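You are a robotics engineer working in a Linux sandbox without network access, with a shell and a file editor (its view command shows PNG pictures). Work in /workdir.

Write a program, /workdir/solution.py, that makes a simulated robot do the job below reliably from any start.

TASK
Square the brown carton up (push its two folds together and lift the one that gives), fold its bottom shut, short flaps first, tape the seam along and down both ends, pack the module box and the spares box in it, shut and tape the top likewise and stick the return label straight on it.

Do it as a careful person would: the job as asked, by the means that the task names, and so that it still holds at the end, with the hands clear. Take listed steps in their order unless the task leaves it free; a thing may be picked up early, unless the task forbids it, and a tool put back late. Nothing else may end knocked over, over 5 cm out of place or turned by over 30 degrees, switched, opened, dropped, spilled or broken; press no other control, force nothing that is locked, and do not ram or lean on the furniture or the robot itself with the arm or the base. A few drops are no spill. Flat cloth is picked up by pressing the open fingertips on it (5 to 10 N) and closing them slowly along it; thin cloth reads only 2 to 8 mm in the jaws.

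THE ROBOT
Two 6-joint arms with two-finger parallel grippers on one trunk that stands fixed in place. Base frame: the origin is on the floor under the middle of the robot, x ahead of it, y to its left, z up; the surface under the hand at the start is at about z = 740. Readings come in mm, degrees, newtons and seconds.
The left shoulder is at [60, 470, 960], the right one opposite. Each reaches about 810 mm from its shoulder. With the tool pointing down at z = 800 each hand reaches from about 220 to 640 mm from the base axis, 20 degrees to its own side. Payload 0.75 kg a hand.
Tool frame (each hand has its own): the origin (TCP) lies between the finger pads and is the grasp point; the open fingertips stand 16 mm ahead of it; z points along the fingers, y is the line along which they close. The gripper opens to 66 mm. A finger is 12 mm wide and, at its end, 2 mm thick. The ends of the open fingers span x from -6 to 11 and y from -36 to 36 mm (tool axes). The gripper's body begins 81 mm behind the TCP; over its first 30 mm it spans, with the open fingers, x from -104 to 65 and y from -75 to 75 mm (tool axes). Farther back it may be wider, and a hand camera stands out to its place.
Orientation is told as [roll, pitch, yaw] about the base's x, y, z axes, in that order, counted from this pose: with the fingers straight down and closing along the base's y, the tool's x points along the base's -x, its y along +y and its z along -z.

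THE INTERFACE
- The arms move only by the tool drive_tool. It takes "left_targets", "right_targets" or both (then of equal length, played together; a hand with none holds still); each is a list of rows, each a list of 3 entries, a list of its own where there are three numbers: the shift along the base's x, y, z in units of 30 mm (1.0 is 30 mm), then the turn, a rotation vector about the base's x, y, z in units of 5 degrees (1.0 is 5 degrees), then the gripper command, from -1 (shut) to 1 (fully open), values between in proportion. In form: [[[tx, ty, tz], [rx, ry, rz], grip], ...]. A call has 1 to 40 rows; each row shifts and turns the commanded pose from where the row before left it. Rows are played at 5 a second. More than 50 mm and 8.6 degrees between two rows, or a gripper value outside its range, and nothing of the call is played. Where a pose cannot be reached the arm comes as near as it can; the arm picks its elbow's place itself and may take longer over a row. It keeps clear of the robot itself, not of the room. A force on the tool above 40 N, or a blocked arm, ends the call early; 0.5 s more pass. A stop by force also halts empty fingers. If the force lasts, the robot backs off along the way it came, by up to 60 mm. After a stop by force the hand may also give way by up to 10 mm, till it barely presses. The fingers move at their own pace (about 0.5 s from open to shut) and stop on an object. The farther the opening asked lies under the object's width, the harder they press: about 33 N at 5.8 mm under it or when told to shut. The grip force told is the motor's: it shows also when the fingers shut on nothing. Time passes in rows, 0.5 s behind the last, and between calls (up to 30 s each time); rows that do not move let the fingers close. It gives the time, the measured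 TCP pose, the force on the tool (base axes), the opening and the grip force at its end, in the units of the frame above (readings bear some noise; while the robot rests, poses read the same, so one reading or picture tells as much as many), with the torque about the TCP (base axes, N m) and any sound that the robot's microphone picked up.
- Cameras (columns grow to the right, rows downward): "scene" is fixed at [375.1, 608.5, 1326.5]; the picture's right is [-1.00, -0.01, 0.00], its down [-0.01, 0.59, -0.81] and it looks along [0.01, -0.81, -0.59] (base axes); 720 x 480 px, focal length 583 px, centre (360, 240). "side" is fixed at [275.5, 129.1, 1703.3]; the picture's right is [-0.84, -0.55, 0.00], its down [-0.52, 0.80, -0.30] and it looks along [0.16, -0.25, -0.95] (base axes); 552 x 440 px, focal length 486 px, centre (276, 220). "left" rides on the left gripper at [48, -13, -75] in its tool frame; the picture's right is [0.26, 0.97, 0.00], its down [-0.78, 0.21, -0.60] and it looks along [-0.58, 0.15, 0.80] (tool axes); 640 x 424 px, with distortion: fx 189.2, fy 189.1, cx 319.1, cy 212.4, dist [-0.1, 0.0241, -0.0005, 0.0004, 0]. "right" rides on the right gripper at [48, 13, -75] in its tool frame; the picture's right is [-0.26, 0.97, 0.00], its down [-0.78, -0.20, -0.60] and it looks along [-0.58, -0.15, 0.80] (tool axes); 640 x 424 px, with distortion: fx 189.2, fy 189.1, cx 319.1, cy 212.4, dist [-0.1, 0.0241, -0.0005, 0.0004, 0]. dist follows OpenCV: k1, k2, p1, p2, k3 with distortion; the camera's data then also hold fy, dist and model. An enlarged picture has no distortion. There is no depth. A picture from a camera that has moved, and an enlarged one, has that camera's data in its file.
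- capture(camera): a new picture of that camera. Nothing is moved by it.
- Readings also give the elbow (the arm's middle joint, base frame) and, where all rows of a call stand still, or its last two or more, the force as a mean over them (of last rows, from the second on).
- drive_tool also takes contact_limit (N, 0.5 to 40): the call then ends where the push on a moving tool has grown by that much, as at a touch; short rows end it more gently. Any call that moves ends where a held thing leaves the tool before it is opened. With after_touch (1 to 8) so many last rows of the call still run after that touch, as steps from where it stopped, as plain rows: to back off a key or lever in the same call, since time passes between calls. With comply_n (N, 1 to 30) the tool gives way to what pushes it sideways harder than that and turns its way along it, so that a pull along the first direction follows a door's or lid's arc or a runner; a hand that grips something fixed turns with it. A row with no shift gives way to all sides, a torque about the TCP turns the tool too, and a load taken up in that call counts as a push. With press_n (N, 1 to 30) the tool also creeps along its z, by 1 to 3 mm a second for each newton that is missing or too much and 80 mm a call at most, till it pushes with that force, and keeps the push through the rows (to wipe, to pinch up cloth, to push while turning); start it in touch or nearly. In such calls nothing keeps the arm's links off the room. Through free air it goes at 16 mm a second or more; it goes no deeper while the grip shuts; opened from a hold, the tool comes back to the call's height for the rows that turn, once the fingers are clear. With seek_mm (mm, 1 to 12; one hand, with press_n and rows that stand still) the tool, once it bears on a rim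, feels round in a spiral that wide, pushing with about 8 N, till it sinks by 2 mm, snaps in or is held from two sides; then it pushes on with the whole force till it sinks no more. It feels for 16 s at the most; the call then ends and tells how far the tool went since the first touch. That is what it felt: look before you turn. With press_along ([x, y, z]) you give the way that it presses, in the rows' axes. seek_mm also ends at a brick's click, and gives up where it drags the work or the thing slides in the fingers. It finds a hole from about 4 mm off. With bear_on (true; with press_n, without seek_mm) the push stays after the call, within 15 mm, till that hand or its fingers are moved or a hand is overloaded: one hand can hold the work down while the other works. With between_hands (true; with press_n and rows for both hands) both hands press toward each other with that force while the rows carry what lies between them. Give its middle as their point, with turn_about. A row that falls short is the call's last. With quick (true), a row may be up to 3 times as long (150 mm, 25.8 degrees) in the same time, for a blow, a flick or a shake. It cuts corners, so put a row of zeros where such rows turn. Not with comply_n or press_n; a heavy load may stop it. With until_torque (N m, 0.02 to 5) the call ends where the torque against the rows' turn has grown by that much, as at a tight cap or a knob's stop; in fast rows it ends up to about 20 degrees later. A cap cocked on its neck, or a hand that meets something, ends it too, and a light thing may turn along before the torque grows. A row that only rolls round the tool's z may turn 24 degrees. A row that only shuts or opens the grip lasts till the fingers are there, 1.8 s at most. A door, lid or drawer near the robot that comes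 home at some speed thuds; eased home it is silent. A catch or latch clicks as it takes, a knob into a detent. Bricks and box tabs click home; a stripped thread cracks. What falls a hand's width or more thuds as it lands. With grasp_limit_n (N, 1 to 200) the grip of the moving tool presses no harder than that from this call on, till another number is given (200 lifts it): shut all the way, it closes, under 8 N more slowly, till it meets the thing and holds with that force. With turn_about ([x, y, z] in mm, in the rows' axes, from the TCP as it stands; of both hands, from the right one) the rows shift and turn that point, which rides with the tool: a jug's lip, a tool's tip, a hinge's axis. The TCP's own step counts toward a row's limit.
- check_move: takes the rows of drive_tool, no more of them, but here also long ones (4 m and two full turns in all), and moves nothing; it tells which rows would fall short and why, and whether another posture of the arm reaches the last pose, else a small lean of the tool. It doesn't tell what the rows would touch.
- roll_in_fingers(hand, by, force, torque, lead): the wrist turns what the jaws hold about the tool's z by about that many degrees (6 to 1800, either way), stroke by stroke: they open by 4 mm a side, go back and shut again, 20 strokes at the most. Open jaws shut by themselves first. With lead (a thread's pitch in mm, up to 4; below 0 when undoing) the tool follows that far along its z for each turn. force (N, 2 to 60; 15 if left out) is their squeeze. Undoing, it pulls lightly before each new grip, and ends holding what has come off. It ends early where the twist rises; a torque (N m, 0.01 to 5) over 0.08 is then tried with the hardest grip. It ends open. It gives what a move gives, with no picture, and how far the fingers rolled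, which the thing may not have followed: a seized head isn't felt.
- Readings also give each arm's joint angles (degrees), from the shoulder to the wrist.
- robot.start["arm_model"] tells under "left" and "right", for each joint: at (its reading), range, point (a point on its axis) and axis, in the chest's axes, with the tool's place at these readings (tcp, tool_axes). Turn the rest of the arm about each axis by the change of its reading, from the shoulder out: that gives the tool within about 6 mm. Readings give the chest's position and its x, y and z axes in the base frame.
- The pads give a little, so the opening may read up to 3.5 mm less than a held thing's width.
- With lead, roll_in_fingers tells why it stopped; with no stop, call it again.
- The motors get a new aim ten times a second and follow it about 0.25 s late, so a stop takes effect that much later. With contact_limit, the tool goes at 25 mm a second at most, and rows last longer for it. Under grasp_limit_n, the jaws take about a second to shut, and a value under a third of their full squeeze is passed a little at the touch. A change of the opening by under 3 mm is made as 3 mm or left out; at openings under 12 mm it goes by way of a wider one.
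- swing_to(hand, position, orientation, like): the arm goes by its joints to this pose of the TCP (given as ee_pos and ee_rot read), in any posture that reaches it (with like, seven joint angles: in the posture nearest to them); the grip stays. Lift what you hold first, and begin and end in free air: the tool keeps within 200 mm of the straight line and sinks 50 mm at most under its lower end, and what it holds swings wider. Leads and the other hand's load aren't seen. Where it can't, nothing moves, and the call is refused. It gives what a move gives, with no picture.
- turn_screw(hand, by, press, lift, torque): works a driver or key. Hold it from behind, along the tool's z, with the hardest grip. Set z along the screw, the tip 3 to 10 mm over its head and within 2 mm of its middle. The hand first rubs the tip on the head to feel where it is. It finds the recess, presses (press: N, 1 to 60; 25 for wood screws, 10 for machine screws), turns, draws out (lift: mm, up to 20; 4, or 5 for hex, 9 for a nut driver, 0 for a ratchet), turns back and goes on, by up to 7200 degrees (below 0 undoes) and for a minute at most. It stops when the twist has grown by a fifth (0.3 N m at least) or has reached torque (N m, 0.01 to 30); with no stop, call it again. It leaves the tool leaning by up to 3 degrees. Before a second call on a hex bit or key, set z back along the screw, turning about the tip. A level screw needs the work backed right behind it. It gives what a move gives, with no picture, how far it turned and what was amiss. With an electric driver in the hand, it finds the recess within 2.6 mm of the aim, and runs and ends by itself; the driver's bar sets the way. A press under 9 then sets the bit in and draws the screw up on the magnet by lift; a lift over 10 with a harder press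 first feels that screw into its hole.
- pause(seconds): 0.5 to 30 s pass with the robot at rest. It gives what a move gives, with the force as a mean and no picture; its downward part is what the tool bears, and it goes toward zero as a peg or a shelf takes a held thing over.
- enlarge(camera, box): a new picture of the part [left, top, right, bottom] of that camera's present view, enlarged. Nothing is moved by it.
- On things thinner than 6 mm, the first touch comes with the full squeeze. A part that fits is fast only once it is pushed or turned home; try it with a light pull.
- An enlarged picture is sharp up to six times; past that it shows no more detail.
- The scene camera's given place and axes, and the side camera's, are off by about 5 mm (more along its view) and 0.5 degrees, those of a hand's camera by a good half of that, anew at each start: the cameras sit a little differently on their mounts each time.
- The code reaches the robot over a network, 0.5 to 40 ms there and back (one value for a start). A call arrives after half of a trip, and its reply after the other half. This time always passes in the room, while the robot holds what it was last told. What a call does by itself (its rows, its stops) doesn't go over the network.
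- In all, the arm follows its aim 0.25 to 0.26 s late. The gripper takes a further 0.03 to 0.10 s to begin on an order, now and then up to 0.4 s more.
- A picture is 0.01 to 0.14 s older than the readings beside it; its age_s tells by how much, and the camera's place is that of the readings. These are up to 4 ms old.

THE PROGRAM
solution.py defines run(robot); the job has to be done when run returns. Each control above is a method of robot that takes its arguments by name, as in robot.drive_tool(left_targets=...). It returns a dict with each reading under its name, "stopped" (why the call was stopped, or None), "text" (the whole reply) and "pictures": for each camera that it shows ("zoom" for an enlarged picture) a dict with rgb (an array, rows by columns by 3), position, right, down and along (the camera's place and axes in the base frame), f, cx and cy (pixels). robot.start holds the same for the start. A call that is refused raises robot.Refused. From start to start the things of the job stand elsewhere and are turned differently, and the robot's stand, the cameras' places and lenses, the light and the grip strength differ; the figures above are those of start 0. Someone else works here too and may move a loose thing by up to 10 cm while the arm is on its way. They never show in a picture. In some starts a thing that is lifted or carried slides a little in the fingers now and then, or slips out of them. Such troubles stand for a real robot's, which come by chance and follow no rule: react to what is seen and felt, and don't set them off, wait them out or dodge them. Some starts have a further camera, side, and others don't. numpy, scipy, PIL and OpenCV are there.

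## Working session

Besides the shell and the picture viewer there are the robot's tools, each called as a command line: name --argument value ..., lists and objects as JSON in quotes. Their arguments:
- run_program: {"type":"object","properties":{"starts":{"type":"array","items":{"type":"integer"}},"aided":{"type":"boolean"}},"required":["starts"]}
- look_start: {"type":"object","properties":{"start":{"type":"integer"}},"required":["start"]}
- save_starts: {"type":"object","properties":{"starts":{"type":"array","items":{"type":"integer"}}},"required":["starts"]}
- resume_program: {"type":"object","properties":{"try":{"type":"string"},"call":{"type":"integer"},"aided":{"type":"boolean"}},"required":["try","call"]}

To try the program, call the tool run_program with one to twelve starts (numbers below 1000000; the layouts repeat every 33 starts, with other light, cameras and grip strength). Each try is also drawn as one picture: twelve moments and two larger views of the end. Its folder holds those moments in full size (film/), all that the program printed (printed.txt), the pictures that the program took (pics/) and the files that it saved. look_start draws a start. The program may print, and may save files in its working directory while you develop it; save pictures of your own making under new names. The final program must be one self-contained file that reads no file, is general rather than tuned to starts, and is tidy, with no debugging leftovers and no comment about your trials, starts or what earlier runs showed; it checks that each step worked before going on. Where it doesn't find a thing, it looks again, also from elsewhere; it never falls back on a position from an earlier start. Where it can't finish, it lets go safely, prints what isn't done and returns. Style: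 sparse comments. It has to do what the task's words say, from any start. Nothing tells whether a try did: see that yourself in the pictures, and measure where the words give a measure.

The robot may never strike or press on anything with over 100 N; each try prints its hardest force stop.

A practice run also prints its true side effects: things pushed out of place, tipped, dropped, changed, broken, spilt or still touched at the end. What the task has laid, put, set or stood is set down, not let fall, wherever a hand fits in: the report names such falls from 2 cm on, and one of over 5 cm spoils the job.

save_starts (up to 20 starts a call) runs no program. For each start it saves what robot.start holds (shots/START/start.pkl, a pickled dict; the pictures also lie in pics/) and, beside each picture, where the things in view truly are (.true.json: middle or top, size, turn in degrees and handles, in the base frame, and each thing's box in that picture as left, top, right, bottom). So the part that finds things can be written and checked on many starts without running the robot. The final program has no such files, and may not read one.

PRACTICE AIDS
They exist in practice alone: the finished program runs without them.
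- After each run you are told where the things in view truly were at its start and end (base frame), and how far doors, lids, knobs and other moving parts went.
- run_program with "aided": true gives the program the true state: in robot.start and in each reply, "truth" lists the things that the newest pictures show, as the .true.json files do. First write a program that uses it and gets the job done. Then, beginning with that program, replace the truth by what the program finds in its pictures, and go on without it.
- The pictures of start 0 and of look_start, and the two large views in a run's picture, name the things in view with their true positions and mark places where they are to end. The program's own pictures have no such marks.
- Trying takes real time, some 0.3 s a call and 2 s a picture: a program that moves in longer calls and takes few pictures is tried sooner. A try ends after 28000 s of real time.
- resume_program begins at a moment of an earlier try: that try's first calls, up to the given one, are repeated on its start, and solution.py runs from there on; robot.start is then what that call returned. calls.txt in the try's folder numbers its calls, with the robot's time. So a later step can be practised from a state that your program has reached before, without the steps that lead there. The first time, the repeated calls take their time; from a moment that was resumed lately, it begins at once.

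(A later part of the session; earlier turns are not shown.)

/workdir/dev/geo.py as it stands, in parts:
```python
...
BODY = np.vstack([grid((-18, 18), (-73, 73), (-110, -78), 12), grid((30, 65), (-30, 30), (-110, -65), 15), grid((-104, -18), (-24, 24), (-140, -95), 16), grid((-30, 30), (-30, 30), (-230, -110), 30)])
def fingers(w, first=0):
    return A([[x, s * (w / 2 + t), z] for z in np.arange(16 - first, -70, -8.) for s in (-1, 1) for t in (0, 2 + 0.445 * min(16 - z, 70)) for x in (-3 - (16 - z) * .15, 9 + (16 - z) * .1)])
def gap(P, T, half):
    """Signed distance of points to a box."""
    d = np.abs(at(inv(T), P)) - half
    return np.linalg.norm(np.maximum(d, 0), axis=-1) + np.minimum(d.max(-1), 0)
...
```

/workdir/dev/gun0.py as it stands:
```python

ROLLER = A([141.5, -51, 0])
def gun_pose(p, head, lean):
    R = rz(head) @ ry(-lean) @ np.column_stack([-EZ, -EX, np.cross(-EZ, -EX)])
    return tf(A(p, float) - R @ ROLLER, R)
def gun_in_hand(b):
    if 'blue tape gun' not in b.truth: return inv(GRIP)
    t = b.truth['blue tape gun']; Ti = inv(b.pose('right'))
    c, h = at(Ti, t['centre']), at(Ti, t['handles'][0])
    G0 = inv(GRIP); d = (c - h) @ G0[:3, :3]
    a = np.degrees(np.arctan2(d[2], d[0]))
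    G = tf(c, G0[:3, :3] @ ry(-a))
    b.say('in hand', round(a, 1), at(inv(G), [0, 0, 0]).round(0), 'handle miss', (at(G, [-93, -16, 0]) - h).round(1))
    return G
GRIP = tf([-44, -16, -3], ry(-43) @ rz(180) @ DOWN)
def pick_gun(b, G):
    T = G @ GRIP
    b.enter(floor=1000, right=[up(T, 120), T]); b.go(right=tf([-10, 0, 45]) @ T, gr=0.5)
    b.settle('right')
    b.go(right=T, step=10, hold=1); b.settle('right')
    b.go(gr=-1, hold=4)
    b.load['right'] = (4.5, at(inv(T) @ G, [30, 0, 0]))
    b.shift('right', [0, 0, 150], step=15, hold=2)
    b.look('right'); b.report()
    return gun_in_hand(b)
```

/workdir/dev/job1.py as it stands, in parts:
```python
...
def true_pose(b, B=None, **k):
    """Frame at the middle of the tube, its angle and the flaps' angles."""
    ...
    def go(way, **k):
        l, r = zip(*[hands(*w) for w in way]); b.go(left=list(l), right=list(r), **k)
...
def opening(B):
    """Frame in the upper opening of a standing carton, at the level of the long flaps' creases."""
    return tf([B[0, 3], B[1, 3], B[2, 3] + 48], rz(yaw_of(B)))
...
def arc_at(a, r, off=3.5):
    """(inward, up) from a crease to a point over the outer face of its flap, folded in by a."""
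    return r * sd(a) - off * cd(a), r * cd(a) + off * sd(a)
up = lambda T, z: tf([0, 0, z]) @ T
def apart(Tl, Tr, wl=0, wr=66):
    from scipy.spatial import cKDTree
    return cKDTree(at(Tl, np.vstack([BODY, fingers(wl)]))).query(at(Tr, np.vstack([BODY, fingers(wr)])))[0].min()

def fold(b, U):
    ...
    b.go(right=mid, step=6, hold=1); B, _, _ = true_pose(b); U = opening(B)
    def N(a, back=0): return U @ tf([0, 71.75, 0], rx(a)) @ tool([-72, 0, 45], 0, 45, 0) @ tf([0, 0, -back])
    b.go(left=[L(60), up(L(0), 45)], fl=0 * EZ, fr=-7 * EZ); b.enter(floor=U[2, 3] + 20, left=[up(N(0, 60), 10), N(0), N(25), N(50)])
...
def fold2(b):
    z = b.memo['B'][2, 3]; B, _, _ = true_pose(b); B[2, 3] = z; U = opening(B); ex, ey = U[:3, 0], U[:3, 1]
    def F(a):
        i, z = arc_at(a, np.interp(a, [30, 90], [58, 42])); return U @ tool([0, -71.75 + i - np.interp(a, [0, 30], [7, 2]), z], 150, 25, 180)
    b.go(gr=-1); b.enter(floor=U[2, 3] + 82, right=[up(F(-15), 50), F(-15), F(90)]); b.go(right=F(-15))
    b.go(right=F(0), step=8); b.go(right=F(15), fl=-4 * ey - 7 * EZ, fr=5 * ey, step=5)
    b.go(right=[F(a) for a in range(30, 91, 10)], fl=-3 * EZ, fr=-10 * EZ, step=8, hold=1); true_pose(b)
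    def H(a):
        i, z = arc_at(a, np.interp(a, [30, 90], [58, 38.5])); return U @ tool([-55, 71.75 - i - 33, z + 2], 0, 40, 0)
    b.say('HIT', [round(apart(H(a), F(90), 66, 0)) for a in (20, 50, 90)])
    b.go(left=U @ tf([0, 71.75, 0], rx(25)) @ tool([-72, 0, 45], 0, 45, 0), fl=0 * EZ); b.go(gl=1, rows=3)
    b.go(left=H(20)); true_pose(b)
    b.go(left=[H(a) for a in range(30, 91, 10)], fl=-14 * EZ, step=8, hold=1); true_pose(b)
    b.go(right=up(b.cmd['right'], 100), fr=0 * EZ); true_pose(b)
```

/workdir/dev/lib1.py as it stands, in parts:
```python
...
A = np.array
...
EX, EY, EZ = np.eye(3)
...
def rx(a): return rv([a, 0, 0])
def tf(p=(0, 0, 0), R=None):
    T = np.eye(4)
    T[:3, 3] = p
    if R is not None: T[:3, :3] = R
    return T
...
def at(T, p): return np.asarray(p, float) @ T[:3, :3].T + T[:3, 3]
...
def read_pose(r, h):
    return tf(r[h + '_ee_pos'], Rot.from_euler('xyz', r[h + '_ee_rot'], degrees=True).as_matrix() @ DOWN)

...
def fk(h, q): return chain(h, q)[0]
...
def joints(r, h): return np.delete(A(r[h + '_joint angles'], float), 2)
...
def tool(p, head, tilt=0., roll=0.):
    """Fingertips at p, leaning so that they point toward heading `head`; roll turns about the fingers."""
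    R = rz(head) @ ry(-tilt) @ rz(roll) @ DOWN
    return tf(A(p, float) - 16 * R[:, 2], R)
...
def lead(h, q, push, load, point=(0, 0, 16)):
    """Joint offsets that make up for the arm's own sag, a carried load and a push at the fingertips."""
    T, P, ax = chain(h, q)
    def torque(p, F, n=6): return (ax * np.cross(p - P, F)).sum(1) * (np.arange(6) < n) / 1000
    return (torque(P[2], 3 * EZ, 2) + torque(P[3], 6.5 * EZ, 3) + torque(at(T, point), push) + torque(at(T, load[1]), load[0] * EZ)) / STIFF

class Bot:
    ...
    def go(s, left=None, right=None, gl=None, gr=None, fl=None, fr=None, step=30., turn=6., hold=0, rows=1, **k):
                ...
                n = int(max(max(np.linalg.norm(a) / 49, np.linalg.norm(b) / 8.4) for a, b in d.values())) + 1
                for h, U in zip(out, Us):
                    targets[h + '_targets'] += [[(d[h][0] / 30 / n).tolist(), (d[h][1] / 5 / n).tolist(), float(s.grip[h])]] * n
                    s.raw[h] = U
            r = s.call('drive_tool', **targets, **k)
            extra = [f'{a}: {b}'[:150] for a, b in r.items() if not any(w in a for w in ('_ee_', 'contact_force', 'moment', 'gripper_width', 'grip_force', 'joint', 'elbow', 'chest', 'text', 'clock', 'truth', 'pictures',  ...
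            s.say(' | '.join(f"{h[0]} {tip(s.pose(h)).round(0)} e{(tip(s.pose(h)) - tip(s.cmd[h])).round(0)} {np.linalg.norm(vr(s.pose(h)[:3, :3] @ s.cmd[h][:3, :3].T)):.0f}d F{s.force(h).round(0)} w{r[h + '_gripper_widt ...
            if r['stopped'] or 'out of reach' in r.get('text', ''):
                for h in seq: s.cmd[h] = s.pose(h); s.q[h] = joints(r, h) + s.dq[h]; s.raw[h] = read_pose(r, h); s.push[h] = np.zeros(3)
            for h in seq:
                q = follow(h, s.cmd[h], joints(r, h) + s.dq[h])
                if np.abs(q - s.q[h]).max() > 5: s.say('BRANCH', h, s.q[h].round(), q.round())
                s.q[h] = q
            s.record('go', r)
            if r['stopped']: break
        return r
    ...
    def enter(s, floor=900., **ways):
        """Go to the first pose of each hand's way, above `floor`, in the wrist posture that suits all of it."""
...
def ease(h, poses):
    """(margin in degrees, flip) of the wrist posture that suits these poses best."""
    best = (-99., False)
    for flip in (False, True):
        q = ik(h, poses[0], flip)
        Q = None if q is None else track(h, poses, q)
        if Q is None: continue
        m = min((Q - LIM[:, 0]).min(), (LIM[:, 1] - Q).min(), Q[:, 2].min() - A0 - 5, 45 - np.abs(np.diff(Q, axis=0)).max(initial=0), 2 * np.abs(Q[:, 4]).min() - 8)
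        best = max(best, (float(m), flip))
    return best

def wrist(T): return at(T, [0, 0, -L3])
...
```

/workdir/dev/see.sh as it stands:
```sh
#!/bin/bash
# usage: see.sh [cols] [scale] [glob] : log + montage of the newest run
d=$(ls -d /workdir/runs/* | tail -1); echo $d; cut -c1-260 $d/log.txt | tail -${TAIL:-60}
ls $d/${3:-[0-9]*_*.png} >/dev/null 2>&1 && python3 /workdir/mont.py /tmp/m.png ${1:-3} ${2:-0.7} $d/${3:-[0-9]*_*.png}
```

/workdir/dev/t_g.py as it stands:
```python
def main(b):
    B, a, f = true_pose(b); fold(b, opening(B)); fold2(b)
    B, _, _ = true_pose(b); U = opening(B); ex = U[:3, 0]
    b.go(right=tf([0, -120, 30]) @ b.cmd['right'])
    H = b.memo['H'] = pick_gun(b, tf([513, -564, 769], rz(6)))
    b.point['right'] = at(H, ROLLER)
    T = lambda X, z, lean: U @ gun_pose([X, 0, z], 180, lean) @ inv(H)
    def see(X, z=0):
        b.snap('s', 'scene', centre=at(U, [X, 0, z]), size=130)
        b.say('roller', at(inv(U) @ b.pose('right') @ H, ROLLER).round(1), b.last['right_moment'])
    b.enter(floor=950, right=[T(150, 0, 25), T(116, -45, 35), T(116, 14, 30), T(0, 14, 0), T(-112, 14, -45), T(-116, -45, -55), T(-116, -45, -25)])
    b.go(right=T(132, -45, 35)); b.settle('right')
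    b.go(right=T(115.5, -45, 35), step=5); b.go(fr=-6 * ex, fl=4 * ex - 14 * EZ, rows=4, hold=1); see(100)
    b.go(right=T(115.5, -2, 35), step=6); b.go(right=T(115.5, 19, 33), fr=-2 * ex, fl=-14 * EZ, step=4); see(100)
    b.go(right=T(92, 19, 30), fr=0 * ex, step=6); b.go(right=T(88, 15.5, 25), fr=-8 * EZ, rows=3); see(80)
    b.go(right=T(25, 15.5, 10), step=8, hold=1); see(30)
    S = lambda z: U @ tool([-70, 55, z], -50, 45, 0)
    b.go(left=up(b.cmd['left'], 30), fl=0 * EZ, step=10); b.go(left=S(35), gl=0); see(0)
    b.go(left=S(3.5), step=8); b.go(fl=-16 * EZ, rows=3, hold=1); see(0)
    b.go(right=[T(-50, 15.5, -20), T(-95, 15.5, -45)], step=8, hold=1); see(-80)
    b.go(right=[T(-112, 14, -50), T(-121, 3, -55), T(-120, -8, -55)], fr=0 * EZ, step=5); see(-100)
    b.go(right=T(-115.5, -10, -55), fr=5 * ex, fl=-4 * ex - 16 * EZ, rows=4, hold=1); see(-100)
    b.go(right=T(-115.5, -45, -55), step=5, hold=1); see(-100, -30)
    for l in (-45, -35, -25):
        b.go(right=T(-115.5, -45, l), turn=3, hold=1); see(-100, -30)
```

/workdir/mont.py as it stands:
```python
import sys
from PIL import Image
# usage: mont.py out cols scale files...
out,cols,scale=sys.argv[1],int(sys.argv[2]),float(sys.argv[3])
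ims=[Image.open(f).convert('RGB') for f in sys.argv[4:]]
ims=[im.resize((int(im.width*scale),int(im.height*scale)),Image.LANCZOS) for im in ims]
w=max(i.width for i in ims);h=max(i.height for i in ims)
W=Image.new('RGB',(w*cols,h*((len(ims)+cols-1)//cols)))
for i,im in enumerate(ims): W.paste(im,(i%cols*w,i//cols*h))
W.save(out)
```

```bash
cd /workdir/dev; TAIL=200 ./see.sh 4 0.55 '*_s.png' | grep -v " B \[" | sed 's/ bt=.*ft=[-0-9]*//; s/ lt=.*//' | tail -78 | cut -c1-150
```

```text
[73] r [ 344 -207 963] e[ 3 -1 -1] 0d F[-10 -10 -0] w0.0 | l [359 -85 936] e[ 3 0 -0] 0d F[ 2 4 10] w2.5
[74] r [ 375 -182 944] e[12 1 33] 3d F[-1 -2 2] w0.0 | l [363 -79 935] e[ 7 6 -1] 2d F[-2 5 2] w2.5 stopped: stopped in row 14 (right hand): the force
[75] TRUE C[ 348 -209  859] y-41 t90 bb=52 lb=87
[75] HIT [42, 48, 41]
[76] l [376 -69 949] e[7 2 1] 2d F[ 7 -18 -0] w2.5
[77] l [371 -72 951] e[ 2 -1 3] 1d F[ 3 -9 -4] w65.5
[78] l [ 362 -107 980] e[ 2 -2 15] 2d F[-6 14 -2] w65.5
[79] TRUE C[ 350 -210  859] y-41 t90 bb=25 lb=87
[80] l [ 349 -117 921] e[3 4 8] 2d F[ 3 -6 18] w64.2
[81] TRUE C[ 347 -212  859] y-41 t90 bb=80 lb=89
[82] r [ 377 -180 1047] e[2 1 3] 1d F[ 2 0 -6] w0.0
[83] TRUE C[ 347 -212  859] y-41 t90 bb=87 lb=89
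[84] TRUE C[ 347 -212  859] y-41 t90 bb=87 lb=89
[85] r [ 377 -300 1078] e[2 1 4] 1d F[11 3 3] w0.0
[85] swing right 31 [-25.   7. 129.  77.  21.  80.]
[86] r [ 506 -594 956] e[1 0 6] 1d F[ 0 -1 4] w0.0
[87] r [ 482 -583 882] e[0 0 7] 1d F[ 1 -1 3] w0.0
[88] r [ 472 -581 805] e[-0 2 6] 1d F[ 2 -0 3] w49.5
[89] r [ 470 -583 797] e[-1 0 -2] 1d F[-5 5 4] w49.5
[90] r [ 471 -584 798] e[-0 -1 -1] 1d F[-2 0 -2] w49.5
[91] r [ 474 -584 799] e[ 2 -1 -0] 0d F[ 2 -3 -6] w49.5
[92] r [ 481 -583 755] e[-1 0 1] 0d F[-6 1 6] w49.5
[93] r [ 482 -583 755] e[0 1 1] 1d F[-7 3 7] w22.0
[94] r [ 484 -582 904] e[ 2 1 -1] 0d F[ 2 -0 -11] w22.0
[95] TRUE C[ 347 -211  860] y-41 t90 bb=90 blue tape gun[ 516 -562  913] y7.0 t8 lb=90
[95] in hand -7.3 [-45. -17.  -3.] handle miss [ 0.2 -1.7  0.3]
[95] swing right 34 [  1.  30.  59.  45.  81. -42.]
[96] r [ 591 -340 1044] e[ 1 -0 5] 0d F[-16 -0 -8] w21.8
[97] r [ 598 -313 1056] e[1 0 5] 0d F[-9 -0 -5] w21.8
[98] r [ 601 -317 991] e[ 1 -0 5] 1d F[-1 0 -1] w21.8
[99] r [ 599 -317 984] e[-2 0 -2] 1d F[11 0 -1] w21.8
[100] r [ 602 -317 984] e[ 1 0 -2] 1d F[15 -1 -3] w21.8
[101] r [ 601 -319 981] e[ 1 -2 -4] 1d F[12 -0 -5] w21.8
[102] r [ 589 -306 978] e[ 0 0 -8] 1d F[22 -0 -4] w21.8
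[103] l [ 348 -116 914] e[3 5 1] 2d F[-2 3 12] w64.5 | r [ 585 -303 980] e[-4 3 -6] 1d F[17 -3 -6] w22.0
[104] TRUE C[ 347 -211  859] y-41 t90 bb=90 blue tape gun[ 574 -312  942] y137.0 t91 lb=90
[104] roller [109.2  -2.9 -48.9] [-0.67, -0.75, -0.26]
[105] r [ 584 -302 1023] e[-4 5 -6] 2d F[ 7 -3 -10] w22.0 heard: rip, rip
[106] r [ 581 -294 1048] e[-4 9 -6] 2d F[ 6 1 -9] w22.0 | l [ 348 -116 914] e[2 5 1] 2d F[-0 3 13] w64.5
[107] TRUE C[ 346 -211  860] y-41 t90 bb=90 blue tape gun[ 571 -305 1010] y138.0 t91 lb=90
[107] roller [103.6   0.6  16.4] [0.09, -0.14, -0.03]
[108] r [ 565 -289 1056] e[ 4 -5 -4] 1d F[20 -2 -0] w22.0
[109] r [ 557 -287 1060] e[ 7 -14 -6] 2d F[16 -1 7] w22.0 heard: rip
[110] TRUE C[ 346 -211  859] y-41 t90 bb=90 blue tape gun[ 550 -300 1024] y135.0 t91 lb=90
[110] roller [105.2  -5.8   7.1] [0.27, 0.41, 0.09]
[111] r [ 492 -237 1073] e[ 21 -31 -16] 7d F[21 -2 0] w24.8 heard: rip
[112] TRUE C[ 341 -212  860] y-41 t90 bb=90 blue tape gun[ 501 -263 1041] y-62.0 t87 lb=90
[112] roller [ 82.3 -17.5  -6.3] [-0.74, -1.0, 0.19]
[113] l [ 345 -123 945] e[-1 -2 3] 1d F[ 1 -2 -6] w65.5
[114] l [380 -71 957] e[ 3 -1 14] 1d F[-8 9 -1] w32.5
[115] TRUE C[ 247 -145  859] y-53 t90 bb=90 blue tape gun[ 470 -229 1035] y153.0 t88 bt=-1 fb=90 lb=90
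[115] roller [30.5 -8.2 -1.9] [0.03, -0.15, -0.1]
[116] l [379 -71 925] e[ 2 -1 14] 1d F[ 1 -1 5] w32.5
[117] l [377 -68 913] e[-0 3 2] 3d F[ 0 -2 13] w32.0
[118] TRUE C[ 247 -144  859] y-53 t90 bb=90 blue tape gun[ 469 -229 1035] y153.0 t88 bt=-1 fb=90 lb=90
[118] roller [30.2 -8.6 -1.8] [0.1, -0.12, -0.06]
[119] r [ 265 -31 1066] e[-3 -0 -8] 2d F[ 1 -10 -4] w23.0 heard: rip, rip
[120] r [ 253 -20 1062] e[-3 1 -9] 2d F[ 1 -11 -3] w23.0 heard: rip
[121] TRUE C[ 246 -143  859] y-53 t90 bb=90 blue tape gun[ 268  -60 1051] y-49.0 t83 bt=-1 fb=90 lb=90
[121] roller [-101.4   -5.3    4.9] [0.02, 0.08, 0.2]
[122] r [ 221  12 1040] e[ 2 1 12] 2d F[-1 1 6] w22.0 heard: rip
[123] TRUE C[ 246 -143  859] y-53 t90 bb=90 blue tape gun[ 238  -29 1035] y-45.0 t87 bt=-1 fb=90 lb=90
[123] roller [-114.2    4.9    8.5] [-0.39, -0.28, -0.22]
[124] r [ 240  2 1035] e[17 -6 9] 4d F[-1 11 1] w22.0 | l [376 -67 913] e[-2 4 2] 3d F[ 5 -6 15] w31.5 heard: rip
[125] TRUE C[ 246 -143  859] y-53 t90 bb=90 blue tape gun[ 255  -40 1032] y-47.0 t87 bt=-1 fb=90 lb=90
[125] roller [-90.2   2.6   7.8] [-0.17, -0.04, 0.22]
[126] r [ 242  2 1010] e[19 -6 19] 8d F[-0 2 10] w23.8 heard: rip
[127] TRUE C[ 246 -143  859] y-53 t90 bb=90 blue tape gun[ 258  -39 1015] y-47.0 t83 bt=-1 fb=90 lb=90
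[127] roller [-80.9   4.9  -7.7] [-1.0, -1.09, -0.09]
[128] r [ 259 -13 1028] e[18 -5 18] 9d F[-2 12 6] w24.8 heard: rip
[129] TRUE C[ 246 -143  859] y-53 t90 bb=90 blue tape gun[ 276  -54 1029] y-48.0 t78 bt=-1 fb=90 lb=90
[129] roller [-78.4   7.1 -10.9] [-1.01, -1.09, -0.14]
[130] r [ 282 -32 1047] e[20 -6 22] 9d F[-2 11 9] w25.8 heard: rip
[131] TRUE C[ 246 -143  859] y-53 t90 bb=90 blue tape gun[ 300  -73 1042] y-49.0 t75 bt=-1 fb=90 lb=90
[131] roller [-73.1  10.5 -10.8] [-1.05, -1.07, -0.18]
[132] r [ 304 -52 1060] e[20 -8 25] 9d F[ 1 9 13] w27.0
[133] TRUE C[ 246 -143  859] y-53 t90 bb=90 blue tape gun[ 322  -94 1051] y-52.0 t71 bt=-1 fb=90 lb=90
[133] roller [-68.6  12.5 -11.6] [-1.18, -0.98, -0.15]
```

View /tmp/m.png

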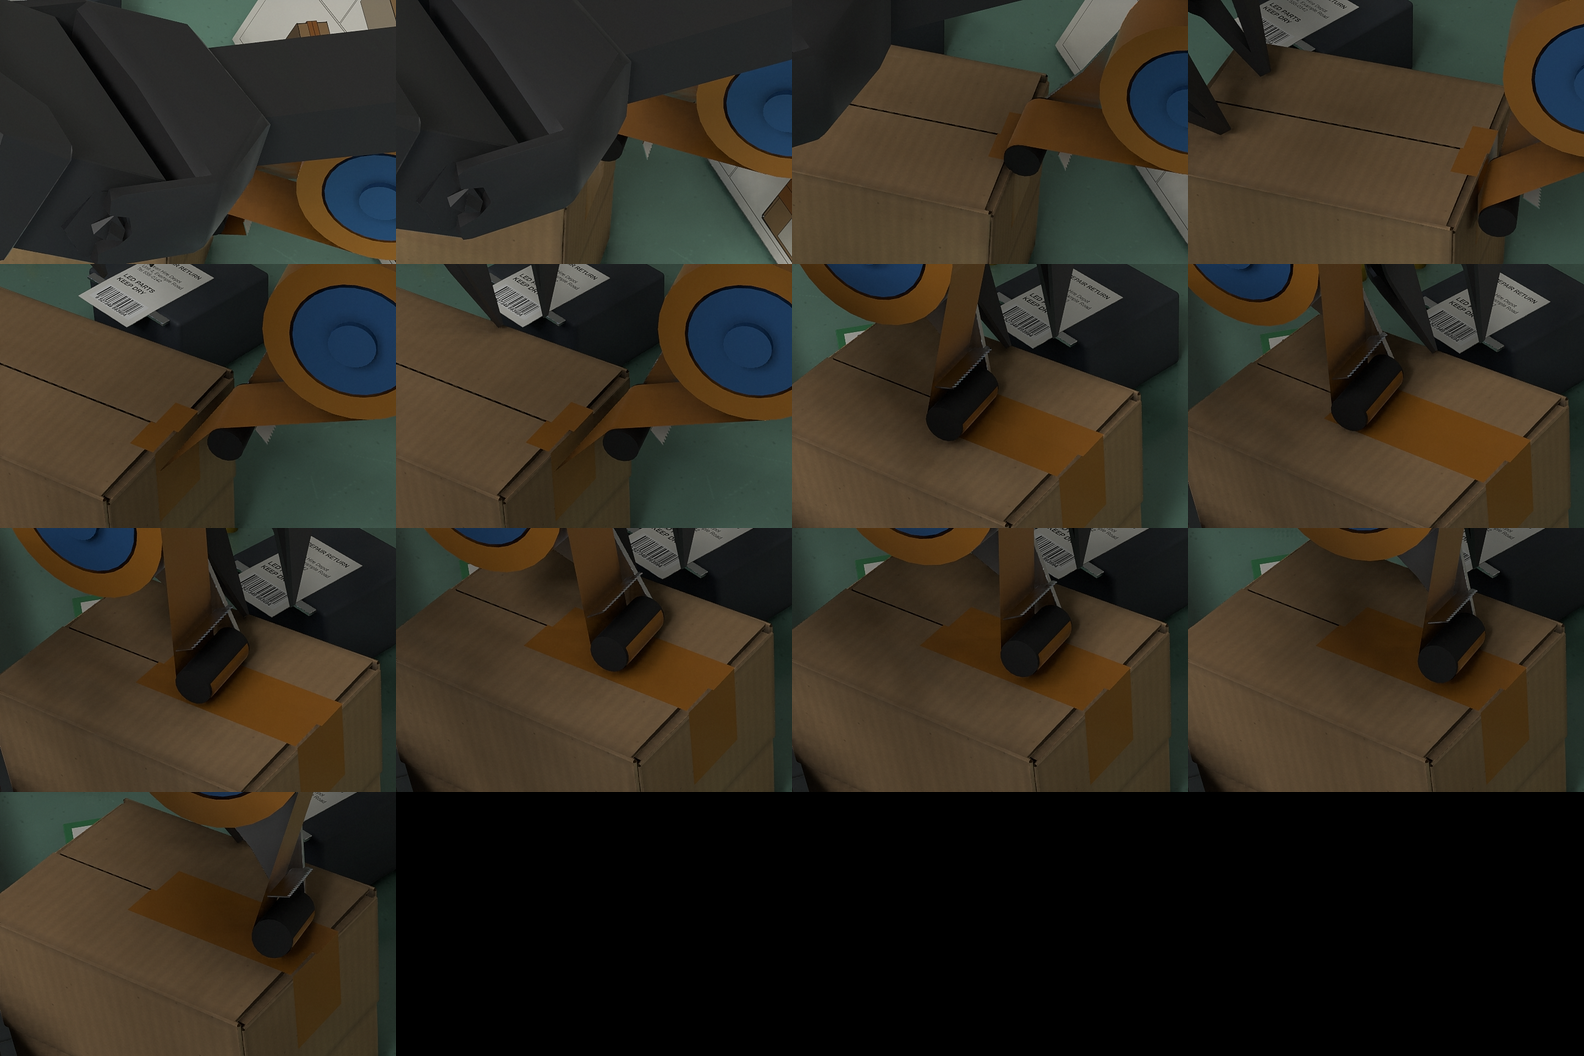

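```bash
cd /workdir/dev; cat > an.py <<'E'
exec(open('lib1.py').read()); exec(open('geo.py').read()); exec(open('job1.py').read())
for roll in (0,180):
  N = tf([0, 71.75, 0], rx(50)) @ tool([-72, 0, 45], 0, 45, roll)
  far = tf([0, 71.75, 0], rx(50)) @ tf([0,0,36])
  for X in (-15, 0, 20, 45):
    for head, tilt, r in ((150, 25, 180), (150, 25, 0), (120, 25, 180), (120, 30, 0), (135,25,-90)):
        F = lambda a: tool([X, -71.75 + arc_at(a, np.interp(a, [30, 90], [58, 42]))[0] - 2, arc_at(a, np.interp(a, [30, 90], [58, 42]))[1]], head, tilt, r)
        print(roll, X, head, tilt, r, [round(apart(N, F(a), 3, 0)) for a in (45, 60, 90)], [round(gap(at(F(a), np.vstack([BODY, fingers(0)])), far, A([97, 1.75, 36])).min()) for a in (45, 60, 90)])
  break
E
python3 an.py; grep "^\[7[345]\]" ../runs/065_start28/log.txt | cut -c1-330; python3 /workdir/mont.py /tmp/m.png 2 1 ../runs/065_start28/068_a.png ../runs/065_start28/075_a.png
```

```text
0 -15 150 25 180 [28, 34, 41] [46, 38, 32]
0 -15 150 25 0 [45, 41, 35] [48, 40, 33]
0 -15 120 25 180 [20, 11, 13] [45, 41, 42]
0 -15 120 30 0 [25, 18, 19] [50, 46, 48]
0 -15 135 25 -90 [22, 22, 27] [50, 43, 40]
0 0 150 25 180 [42, 47, 55] [46, 38, 32]
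0 0 150 25 0 [54, 50, 42] [48, 40, 33]
0 0 120 25 180 [30, 26, 28] [45, 41, 42]
0 0 120 30 0 [36, 31, 33] [50, 46, 48]
0 0 135 25 -90 [37, 37, 41] [50, 43, 40]
0 20 150 25 180 [62, 65, 72] [46, 38, 32]
0 20 150 25 0 [66, 62, 56] [48, 40, 33]
0 20 120 25 180 [48, 46, 47] [45, 41, 42]
0 20 120 30 0 [53, 50, 51] [50, 46, 48]
0 20 135 25 -90 [57, 56, 60] [50, 43, 40]
0 45 150 25 180 [86, 89, 95] [46, 38, 32]
0 45 150 25 0 [85, 82, 77] [48, 40, 33]
0 45 120 25 180 [72, 71, 72] [45, 41, 42]
0 45 120 30 0 [77, 75, 76] [50, 46, 48]
0 45 135 25 -90 [81, 81, 84] [50, 43, 40]
[73] r [ 344 -207 963] e[ 3 -1 -1] 0d F[-10 -10 -0] w0.0 | l [359 -85 936] e[ 3 0 -0] 0d F[ 2 4 10] w2.5
[74] r [ 375 -182 944] e[12 1 33] 3d F[-1 -2 2] w0.0 | l [363 -79 935] e[ 7 6 -1] 2d F[-2 5 2] w2.5 stopped: stopped in row 14 (right hand): the force on the tool passed its limit at 41 N (the readings are from after the stop); the commanded pose is 
[75] TRUE C[ 348 -209  859] y-41 t90 bb=52 bt=8 fb=49 ft=-4 lb=87 lt=0 lw=90 rb=87 rt=-0 rw=90
[75] B [ 396. -155.  859.] X [ 0.75 -0.66 -0.  ] Y [-0. -0. -1.] 90.2 res 0.8
[75] HIT [42, 48, 41]
```

View /tmp/m.png

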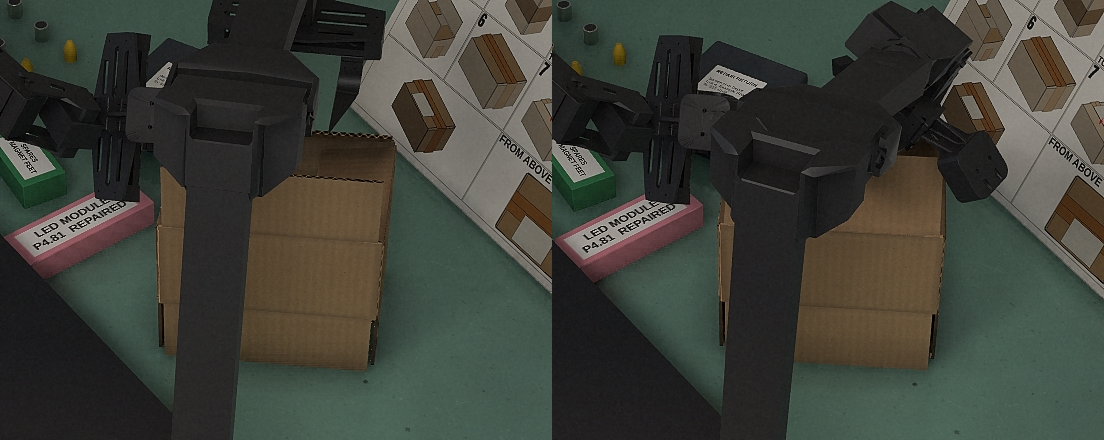

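```bash
cd /workdir/dev; grep -o "the commanded pose is.\{0,200\}" -r ../runs/065_start28/calls.txt | head -2; python3 - <<'E'
import pickle
L=pickle.load(open('/workdir/runs/065_start28/log.pkl','rb'))
print([e['r']['stopped'] for e in L if e['r'].get('stopped')][:1])
s=open('lib1.py').read()
s=s.replace("s.raw[h] = read_pose(r, h); s.push","s.raw[h] = fk(h, joints(r, h) + lead(h, s.q[h], np.zeros(3), s.load[h])); s.push")
open('lib1.py','w').write(s)
s=open('job1.py').read()
s=s.replace("tool([-72, 0, 45], 0, 45, 0)","tool([-78, 0, 45], 0, 45, 0)")
s=s.replace("""    b.go(right=[F(a) for a in range(30, 91, 10)], fl=-3 * EZ, fr=-10 * EZ, step=8, hold=1); true_pose(b)""",
"""    N = lambda a: U @ tf([0, 71.75, 0], rx(a)) @ tool([-78, 0, 45], 0, 45, 0)
    b.go(right=[F(a) for a in range(30, 91, 10)], left=[N(a) for a in (50, 48, 42, 36, 30, 25, 25)], fl=0 * EZ, fr=-10 * EZ, step=8, hold=1); true_pose(b)""")
s=s.replace("b.go(left=U @ tf([0, 71.75, 0], rx(25)) @ tool([-78, 0, 45], 0, 45, 0), fl=0 * EZ); ","")
s=s.replace("U @ tool([0, -71.75","U @ tool([10, -71.75")
open('job1.py','w').write(s)
s=open('t_g.py').read()
s=s.replace("b.go(right=T(115.5, 19, 33), fr=-2 * ex, fl=-14 * EZ, step=4); see(100)","b.go(right=T(112, 22, 33), fr=-4 * ex, fl=-14 * EZ, step=4)")
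s=s.replace("b.go(right=T(92, 19, 30), fr=0 * ex, step=6); b.go(right=T(88, 15.5, 25), fr=-8 * EZ, rows=3); see(80)","b.go(right=T(75, 20, 25), fr=-2 * ex, step=6); see(80); b.go(right=T(65, 15.5, 20), fr=-2 * ex - 5 * EZ, rows=3)")
s=s.replace("hold=1); see(100)","hold=1)").replace("gl=0); see(0)","gl=0)")
open('t_g.py','w').write(s)
E
cat > tl.sh <<'E'
#!/bin/bash
# usage: tl.sh from_call [cols scale glob] : compact log from that call on
TAIL=400 ./see.sh ${2:-4} ${3:-0.5} "${4:-*_s.png}" | awk -v n=$1 '{m=$1; gsub(/[][]/,"",m); if (m+0>=n) print}' | grep -v " B \[" | sed -E 's/ (lt|rt|rw)=[-0-9]*//g; s/blue tape //; s/\[ /[/g; s/  +/ /g' | cut -c1-${W:-170}
E
chmod +x tl.sh; ./build.sh lib1.py state.py geo.py job1.py gun0.py t_g.py; python3 dry.py 064_start28 48 | tail -1
```

```text
['stopped in row 14 (right hand): the force on the tool passed its limit at 41 N (the readings are from after the stop); the commanded pose is now the measured one']
dry ok
```

resume_program --try "064_start28" --call 48 --aided true

```text
start 28: the program crashed; ended at 195 s after 67 calls; force stops 0; side effects: rc gun is still touched; picture: runs/066_start28/film.png
truly, at the start (base frame, mm): brown carton middle [359.0, -160.0, 742.0], turned -90.0 degrees; module box middle [288.0, 29.0, 755.0], turned 1.0 degrees; brown carton inside top [317.0, -160.0, 813.0], turned -90.0 degrees; spares box middle [296.0, 159.0, 756.0], turned -97.0 degrees; return label middle [446.0, 105.0, 815.0], turned -68.0 degrees; label feeder middle [477.0, 117.0, 777.0], turned -68.0 degrees; brown carton back wall middle [358.0, -300.0, 751.0], turned to 178.0 degrees (shut 90.0, open 0.0); brown carton left wall middle [359.0, -130.0, 748.0], turned to 2.0 degrees (shut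 90.0, open 0.0); brown carton back bottom flap middle [274.0, -300.0, 751.0], turned to 0.0 degrees (shut 90.0, open 0.0); brown carton back top flap middle [442.0, -301.0, 751.0], turned to 0.0 degrees (shut 90.0, open 0.0); brown carton right wall middle [358.0, -330.0, 744.0], turned to 2.0 degrees (shut 90.0, open 0.0); brown carton front bottom flap middle [275.0, -160.0, 742.0], turned to 0.0 degrees (shut 90.0, open 0.0); brown carton left bottom flap middle [279.0, -130.0, 748.0], turned to 0.0 degrees (shut 90.0, open 0.0); power socket middle [325.0, 310.0, 749.0], turned 3.0 degrees; guide pin middle [390.0, 310.0, 753.0], turned -87.0 degrees; brown carton front top flap middle [443.0, -161.0, 742.0], turned to 0.0 degrees (shut 90.0, open 0.0)
truly, at the end (base frame, mm): brown carton middle [347.0, -216.0, 859.0], turned -40.0 degrees; module box middle [283.0, 40.0, 755.0], turned 1.0 degrees; brown carton inside top [393.0, -161.0, 901.0], turned -40.0 degrees; spares box middle [296.0, 159.0, 756.0], turned -97.0 degrees; return label middle [446.0, 105.0, 815.0], turned -68.0 degrees; brown carton left bottom flap middle [342.0, -117.0, 903.0], turned to 90.0 degrees (shut 90.0, open 0.0); blue tape gun middle [467.0, -221.0, 1048.0], turned 145.0 degrees; brown carton back bottom flap middle [415.0, -132.0, 907.0], turned to 90.3 degrees (shut 90.0, open 0.0); brown carton front bottom flap middle [370.0, -189.0, 907.0], turned to 90.3 degrees (shut 90.0, open 0.0); brown carton left wall middle [314.0, -95.0, 859.0], turned to 91.0 degrees (shut 90.0, open 0.0); brown carton back wall middle [438.0, -104.0, 859.0], turned to 89.0 degrees (shut 90.0, open 0.0); brown carton right bottom flap middle [443.0, -203.0, 903.0], turned to 90.0 degrees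 (shut 90.0, open 0.0); brown carton left top flap middle [315.0, -95.0, 779.0], turned to 0.0 degrees (shut 90.0, open 0.0); brown carton right wall middle [471.0, -226.0, 859.0], turned to 91.0 degrees (shut 90.0, open 0.0); brown carton back top flap middle [437.0, -105.0, 775.0], turned to 0.9 degrees (shut 90.0, open 0.0); brown carton front top flap middle [350.0, -214.0, 775.0], turned to 5.1 degrees (shut 90.0, open 0.0)
truly, parts that move: brown carton back wall turns from 90 (shut) to 0 (open) degrees: 178 at the start, 89 to 178 on the way, 89 at the end; brown carton left wall turns from 90 (shut) to 0 (open) degrees: 2 at the start, 2 to 91 on the way, 91 at the end; brown carton back bottom flap turns from 90 (shut) to 0 (open) degrees: 0 at the start, -0.7 to 90.3 on the way, 90.3 at the end; brown carton back top flap turns from 90 (shut) to 0 (open) degrees: 0 at the start, -0.7 to 1.3 on the way, 0.9 at the end; brown carton right wall turns from 90 (shut) to 0 (open) degrees: 2 at the start, 2 to 91 on the way, 91 at the end; brown carton front bottom flap turns from 90 (shut) to 0 (open) degrees: 0 at the start, -0.1 to 90.4 on the way, 90.3 at the end; brown carton left bottom flap turns from 90 (shut) to 0 (open) degrees: 0 at the start, 0 to 116.1 on the way, 90 at the end; brown carton front top flap turns from 90 (shut) to 0 (open) degrees: 0 at the start, 0 to 9.2 on the way, 5.1 at the end
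Traceback (most recent call last):
  File "solution.py", line 270, in run
    try: main(b)
         ~~~~^^^
  File "solution.py", line 540, in main
    b.go(left=up(b.cmd['left'], 30), fl=0 * EZ, step=10); b.go(left=S(35), gl=0)
                                                          ~~~~^^^^^^^^^^^^^^^^^^
  File "solution.py", line 207, in go
    if min((q - LIM[:, 0]).min(), (LIM[:, 1] - q).min()) < 1 or np.abs(q - s.q[h]).max() > 35: raise ValueError(f'LIMIT {h} {tip(T).round()} {s.q[h].round()} {q.round()}')
                                                                                               ^^^^^^^^^^^^^^^^^^^^^^^^^^^^^^^^^^^^^^^^^^^^^^^^^^^^^^^^^^^^^^^^^^^^^^^^^^^^
ValueError: LIMIT left [ 359. -103.  942.] [  64.   34.   71.  173.  -35. -170.] [  62.   33.   73.  182.  -33. -183.]
```

```bash
cd /workdir/dev; ./tl.sh 66 | grep -v "^\[\(8[4-9]\|9[0-3]\)\]"
```

```text
[66] TRUE C[331 -213 859] y-43 t90 bb=-1 bt=0 fb=0 ft=1 lb=103 lw=88 rb=123
[67] l [351 -82 937] e[1 0 1] 1d F[-2 13 12] w2.5
[68] TRUE C[331 -212 859] y-43 t90 bb=46 bt=1 fb=0 ft=1 lb=103 lw=88 rb=124
[69] r [391 -166 981] e[1 1 -6] 1d F[1 1 -6] w66.0
[70] TRUE C[337 -212 860] y-42 t90 bb=48 bt=1 fb=-0 ft=0 lb=84 lw=87 rb=101
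[71] r [390 -166 984] e[1 1 -3] 0d F[0 -0 -5] w0.0
[71] swing right 40 [26. -5. 105. 25. 77. 92.]
[72] r [330 -239 1010] e[1 1 -2] 1d F[9 4 2] w0.0
[73] r [330 -237 961] e[0 2 -1] 0d F[1 0 4] w0.0
[74] r [340 -227 964] e[0 1 -1] 0d F[-8 -5 -3] w0.0
[75] r [356 -217 963] e[5 -2 -1] 1d F[-10 -10 0] w0.0 | l [354 -82 935] e[3 -0 -1] 1d F[3 1 11] w2.5
[76] l [365 -71 948] e[0 -2 -0] 0d F[4 -15 1] w2.5 | r [378 -192 910] e[5 -1 -0] 1d F[7 2 16] w0.0
[77] TRUE C[349 -217 859] y-40 t90 bb=25 bt=1 fb=90 ft=8 lb=90 lw=91 rb=90
[77] HIT [50, 57, 49]
[78] l [365 -71 948] e[0 -2 -0] 0d F[-1 3 -1] w65.5
[79] l [361 -106 966] e[-0 1 1] 0d F[-6 13 -1] w65.5
[80] TRUE C[349 -217 859] y-40 t90 bb=25 bt=1 fb=90 ft=8 lb=90 lw=91 rb=90
[81] l [353 -118 914] e[7 6 1] 1d F[4 -9 22] w65.5
[82] TRUE C[348 -217 858] y-40 t90 bb=89 bt=1 fb=90 ft=8 lb=90 lw=91 rb=90
[83] r [374 -190 1007] e[0 1 -3] 1d F[-0 -0 -5] w0.0
[94] r [483 -583 755] e[1 0 0] 0d F[-6 2 5] w49.5
[95] r [482 -583 753] e[0 1 -1] 0d F[1 -1 -0] w49.5
[96] r [481 -583 753] e[-1 0 -1] 0d F[6 -3 -6] w49.5
[97] r [480 -583 753] e[-2 0 -1] 0d F[4 -2 -3] w22.0
[98] r [484 -584 903] e[3 -1 -2] 0d F[2 1 -12] w21.8
[99] TRUE C[347 -219 858] y-40 t90 bb=90 gun[518 -564 914] y6.0 t8 bt=-0 fb=90 ft=9 lb=90 lw=91 rb=90
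[99] in hand -8.2 [-46. -16. -6.] handle miss [0.3 -1.9 0.4]
[99] swing right 34 [ 1. 31. 56. 44. 83. -42.]
[100] r [590 -341 1044] e[-0 -1 5] 0d F[-15 2 -8] w21.8
[101] r [600 -315 1055] e[2 -0 4] 0d F[-19 -1 -9] w21.8
[102] r [603 -320 990] e[0 -2 4] 0d F[-1 1 -2] w21.8
[103] r [601 -318 984] e[-1 -0 -1] 1d F[4 0 0] w21.8
[104] r [601 -318 984] e[-1 -0 -1] 0d F[5 -1 -4] w21.8
[105] r [604 -319 984] e[1 -1 -2] 0d F[12 -1 -3] w21.8
[106] r [592 -306 977] e[2 1 -8] 1d F[22 0 -4] w21.8
[107] l [352 -118 914] e[5 5 1] 1d F[-2 7 22] w65.2 | r [588 -304 979] e[-2 3 -6] 1d F[20 -3 -5] w22.0
[108] r [587 -302 1020] e[-3 5 -8] 2d F[7 -3 -12] w22.0 heard: rip, rip
[109] r [578 -285 1050] e[-5 17 -7] 3d F[3 1 -9] w22.0 | l [351 -119 914] e[5 5 1] 1d F[4 -9 22] w65.2 heard: rip
[110] r [538 -257 1066] e[-3 9 -5] 2d F[18 3 1] w22.0
[111] TRUE C[347 -219 858] y-40 t90 bb=90 gun[529 -273 1028] y142.0 t89 bt=-1 fb=90 ft=9 lb=90 lw=91 rb=90
[111] roller [62.8 3.4 18.5] [0.12, 0.15, 0.16]
[112] r [524 -251 1072] e[1 1 -3] 1d F[15 1 5] w22.0 heard: rip
[113] r [470 -202 1084] e[-1 6 -5] 2d F[12 4 4] w21.8 heard: rip, rip
[114] TRUE C[347 -219 858] y-40 t90 bb=90 gun[467 -222 1048] y145.0 t89 bt=-0 fb=90 ft=9 lb=90 lw=91 rb=90
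[114] roller [15.7 2.3 12.9] [0.2, 0.46, 0.14]
[115] l [345 -122 931] e[-1 2 -11] 1d F[2 -3 -5] w65.5
```

View /tmp/m.png

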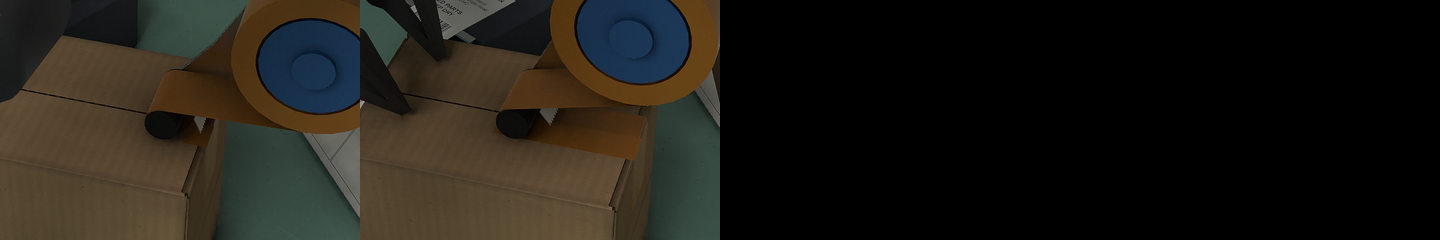

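```bash
cd /workdir/dev; python3 - <<'E'
s=open('lib1.py').read()
s=s.replace("        best = max(best, (float(m), flip))\n","        best = max(best, (float(m), flip))\n        if m > 10: break\n")
open('lib1.py','w').write(s)
s=open('t_g.py').read()
a=s.index("    B, a, f = true_pose(b); fold"); c=s.index("    T = lambda X")
t=s[:a]+"    B, _, _ = true_pose(b); U = opening(B); ex = U[:3, 0]; H = b.memo['H']\n"+s[c:]
a=t.index("    b.enter(floor=950"); c=t.index("    S = lambda z")
t=t[:a]+t[c:]
t=t.replace("b.go(left=up(b.cmd['left'], 30), fl=0 * EZ, step=10); b.go(left=S(35), gl=0)","b.go(left=tf([-50, 80, 40]) @ b.cmd['left'], gl=0); b.enter(floor=930, left=[tf([-50, 80, 0]) @ S(45), S(35), S(0)]); b.go(left=S(30))")
open('t_h.py','w').write(t)
E
python3 resume.py 066_start28 115; ./build.sh lib1.py state.py geo.py job1.py gun0.py t_h.py; python3 dry.py 066_start28 115 | tail -4
```

```text
[117] swing left 35 [ 50.  15. 100.  48.  38. -73.]
[119] hop left [ 57.  16.  96.  80.  13. -92.] [ 57.  15.  97.  81.  12. -93.] None
dry ok
```

resume_program --try "066_start28" --call 115 --aided true

```text
start 28: the program ran to its end; ended at 229 s after 24 calls; force stops 0; side effects: rc carton back bottom is still touched; rc gun is still touched; picture: runs/067_start28/film.png
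truly, at the start (base frame, mm): brown carton middle [359.0, -160.0, 742.0], turned -90.0 degrees; module box middle [288.0, 29.0, 755.0], turned 1.0 degrees; brown carton inside top [317.0, -160.0, 813.0], turned -90.0 degrees; spares box middle [296.0, 159.0, 756.0], turned -97.0 degrees; return label middle [446.0, 105.0, 815.0], turned -68.0 degrees; label feeder middle [477.0, 117.0, 777.0], turned -68.0 degrees; brown carton back wall middle [358.0, -300.0, 751.0], turned to 178.0 degrees (shut 90.0, open 0.0); brown carton left wall middle [359.0, -130.0, 748.0], turned to 2.0 degrees (shut 90.0, open 0.0); brown carton back bottom flap middle [274.0, -300.0, 751.0], turned to 0.0 degrees (shut 90.0, open 0.0); brown carton back top flap middle [442.0, -301.0, 751.0], turned to 0.0 degrees (shut 90.0, open 0.0); brown carton right wall middle [358.0, -330.0, 744.0], turned to 2.0 degrees (shut 90.0, open 0.0); brown carton front bottom flap middle [275.0, -160.0, 742.0], turned to 0.0 degrees (shut 90.0, open 0.0); brown carton left bottom flap middle [279.0, -130.0, 748.0], turned to 0.0 degrees (shut 90.0, open 0.0); power socket middle [325.0, 310.0, 749.0], turned 3.0 degrees; guide pin middle [390.0, 310.0, 753.0], turned -87.0 degrees; brown carton front top flap middle [443.0, -161.0, 742.0], turned to 0.0 degrees (shut 90.0, open 0.0)
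truly, at the end (base frame, mm): brown carton middle [349.0, -215.0, 859.0], turned -40.0 degrees; module box middle [283.0, 40.0, 755.0], turned 1.0 degrees; brown carton inside top [395.0, -160.0, 901.0], turned -40.0 degrees; spares box middle [296.0, 159.0, 756.0], turned -97.0 degrees; return label middle [446.0, 105.0, 815.0], turned -68.0 degrees; brown carton left bottom flap middle [343.0, -116.0, 903.0], turned to 90.0 degrees (shut 90.0, open 0.0); blue tape gun middle [289.0, -70.0, 1055.0], turned -41.0 degrees; brown carton back bottom flap middle [416.0, -130.0, 907.0], turned to 90.3 degrees (shut 90.0, open 0.0); brown carton left wall middle [316.0, -93.0, 859.0], turned to 91.0 degrees (shut 90.0, open 0.0); brown carton back wall middle [439.0, -103.0, 859.0], turned to 89.0 degrees (shut 90.0, open 0.0); brown carton front bottom flap middle [372.0, -187.0, 907.0], turned to 90.3 degrees (shut 90.0, open 0.0); brown carton right bottom flap middle [444.0, -202.0, 903.0], turned to 90.0 degrees (shut 90.0, open 0.0); brown carton left top flap middle [316.0, -94.0, 779.0], turned to 0.0 degrees (shut 90.0, open 0.0); brown carton back top flap middle [438.0, -104.0, 775.0], turned to 2.3 degrees (shut 90.0, open 0.0); brown carton right wall middle [472.0, -224.0, 859.0], turned to 91.0 degrees (shut 90.0, open 0.0); brown carton front top flap middle [350.0, -213.0, 775.0], turned to 2.8 degrees (shut 90.0, open 0.0)
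truly, parts that move: brown carton back wall turns from 90 (shut) to 0 (open) degrees: 178 at the start, 89 to 178 on the way, 89 at the end; brown carton left wall turns from 90 (shut) to 0 (open) degrees: 2 at the start, 2 to 91 on the way, 91 at the end; brown carton back bottom flap turns from 90 (shut) to 0 (open) degrees: 0 at the start, -0.7 to 90.3 on the way, 90.3 at the end; brown carton back top flap turns from 90 (shut) to 0 (open) degrees: 0 at the start, -0.7 to 2.3 on the way, 2.3 at the end; brown carton right wall turns from 90 (shut) to 0 (open) degrees: 2 at the start, 2 to 91 on the way, 91 at the end; brown carton front bottom flap turns from 90 (shut) to 0 (open) degrees: 0 at the start, -0.1 to 90.4 on the way, 90.3 at the end; brown carton left bottom flap turns from 90 (shut) to 0 (open) degrees: 0 at the start, 0 to 116.1 on the way, 90 at the end; brown carton front top flap turns from 90 (shut) to 0 (open) degrees: 0 at the start, 0 to 9.2 on the way, 2.8 at the end
```

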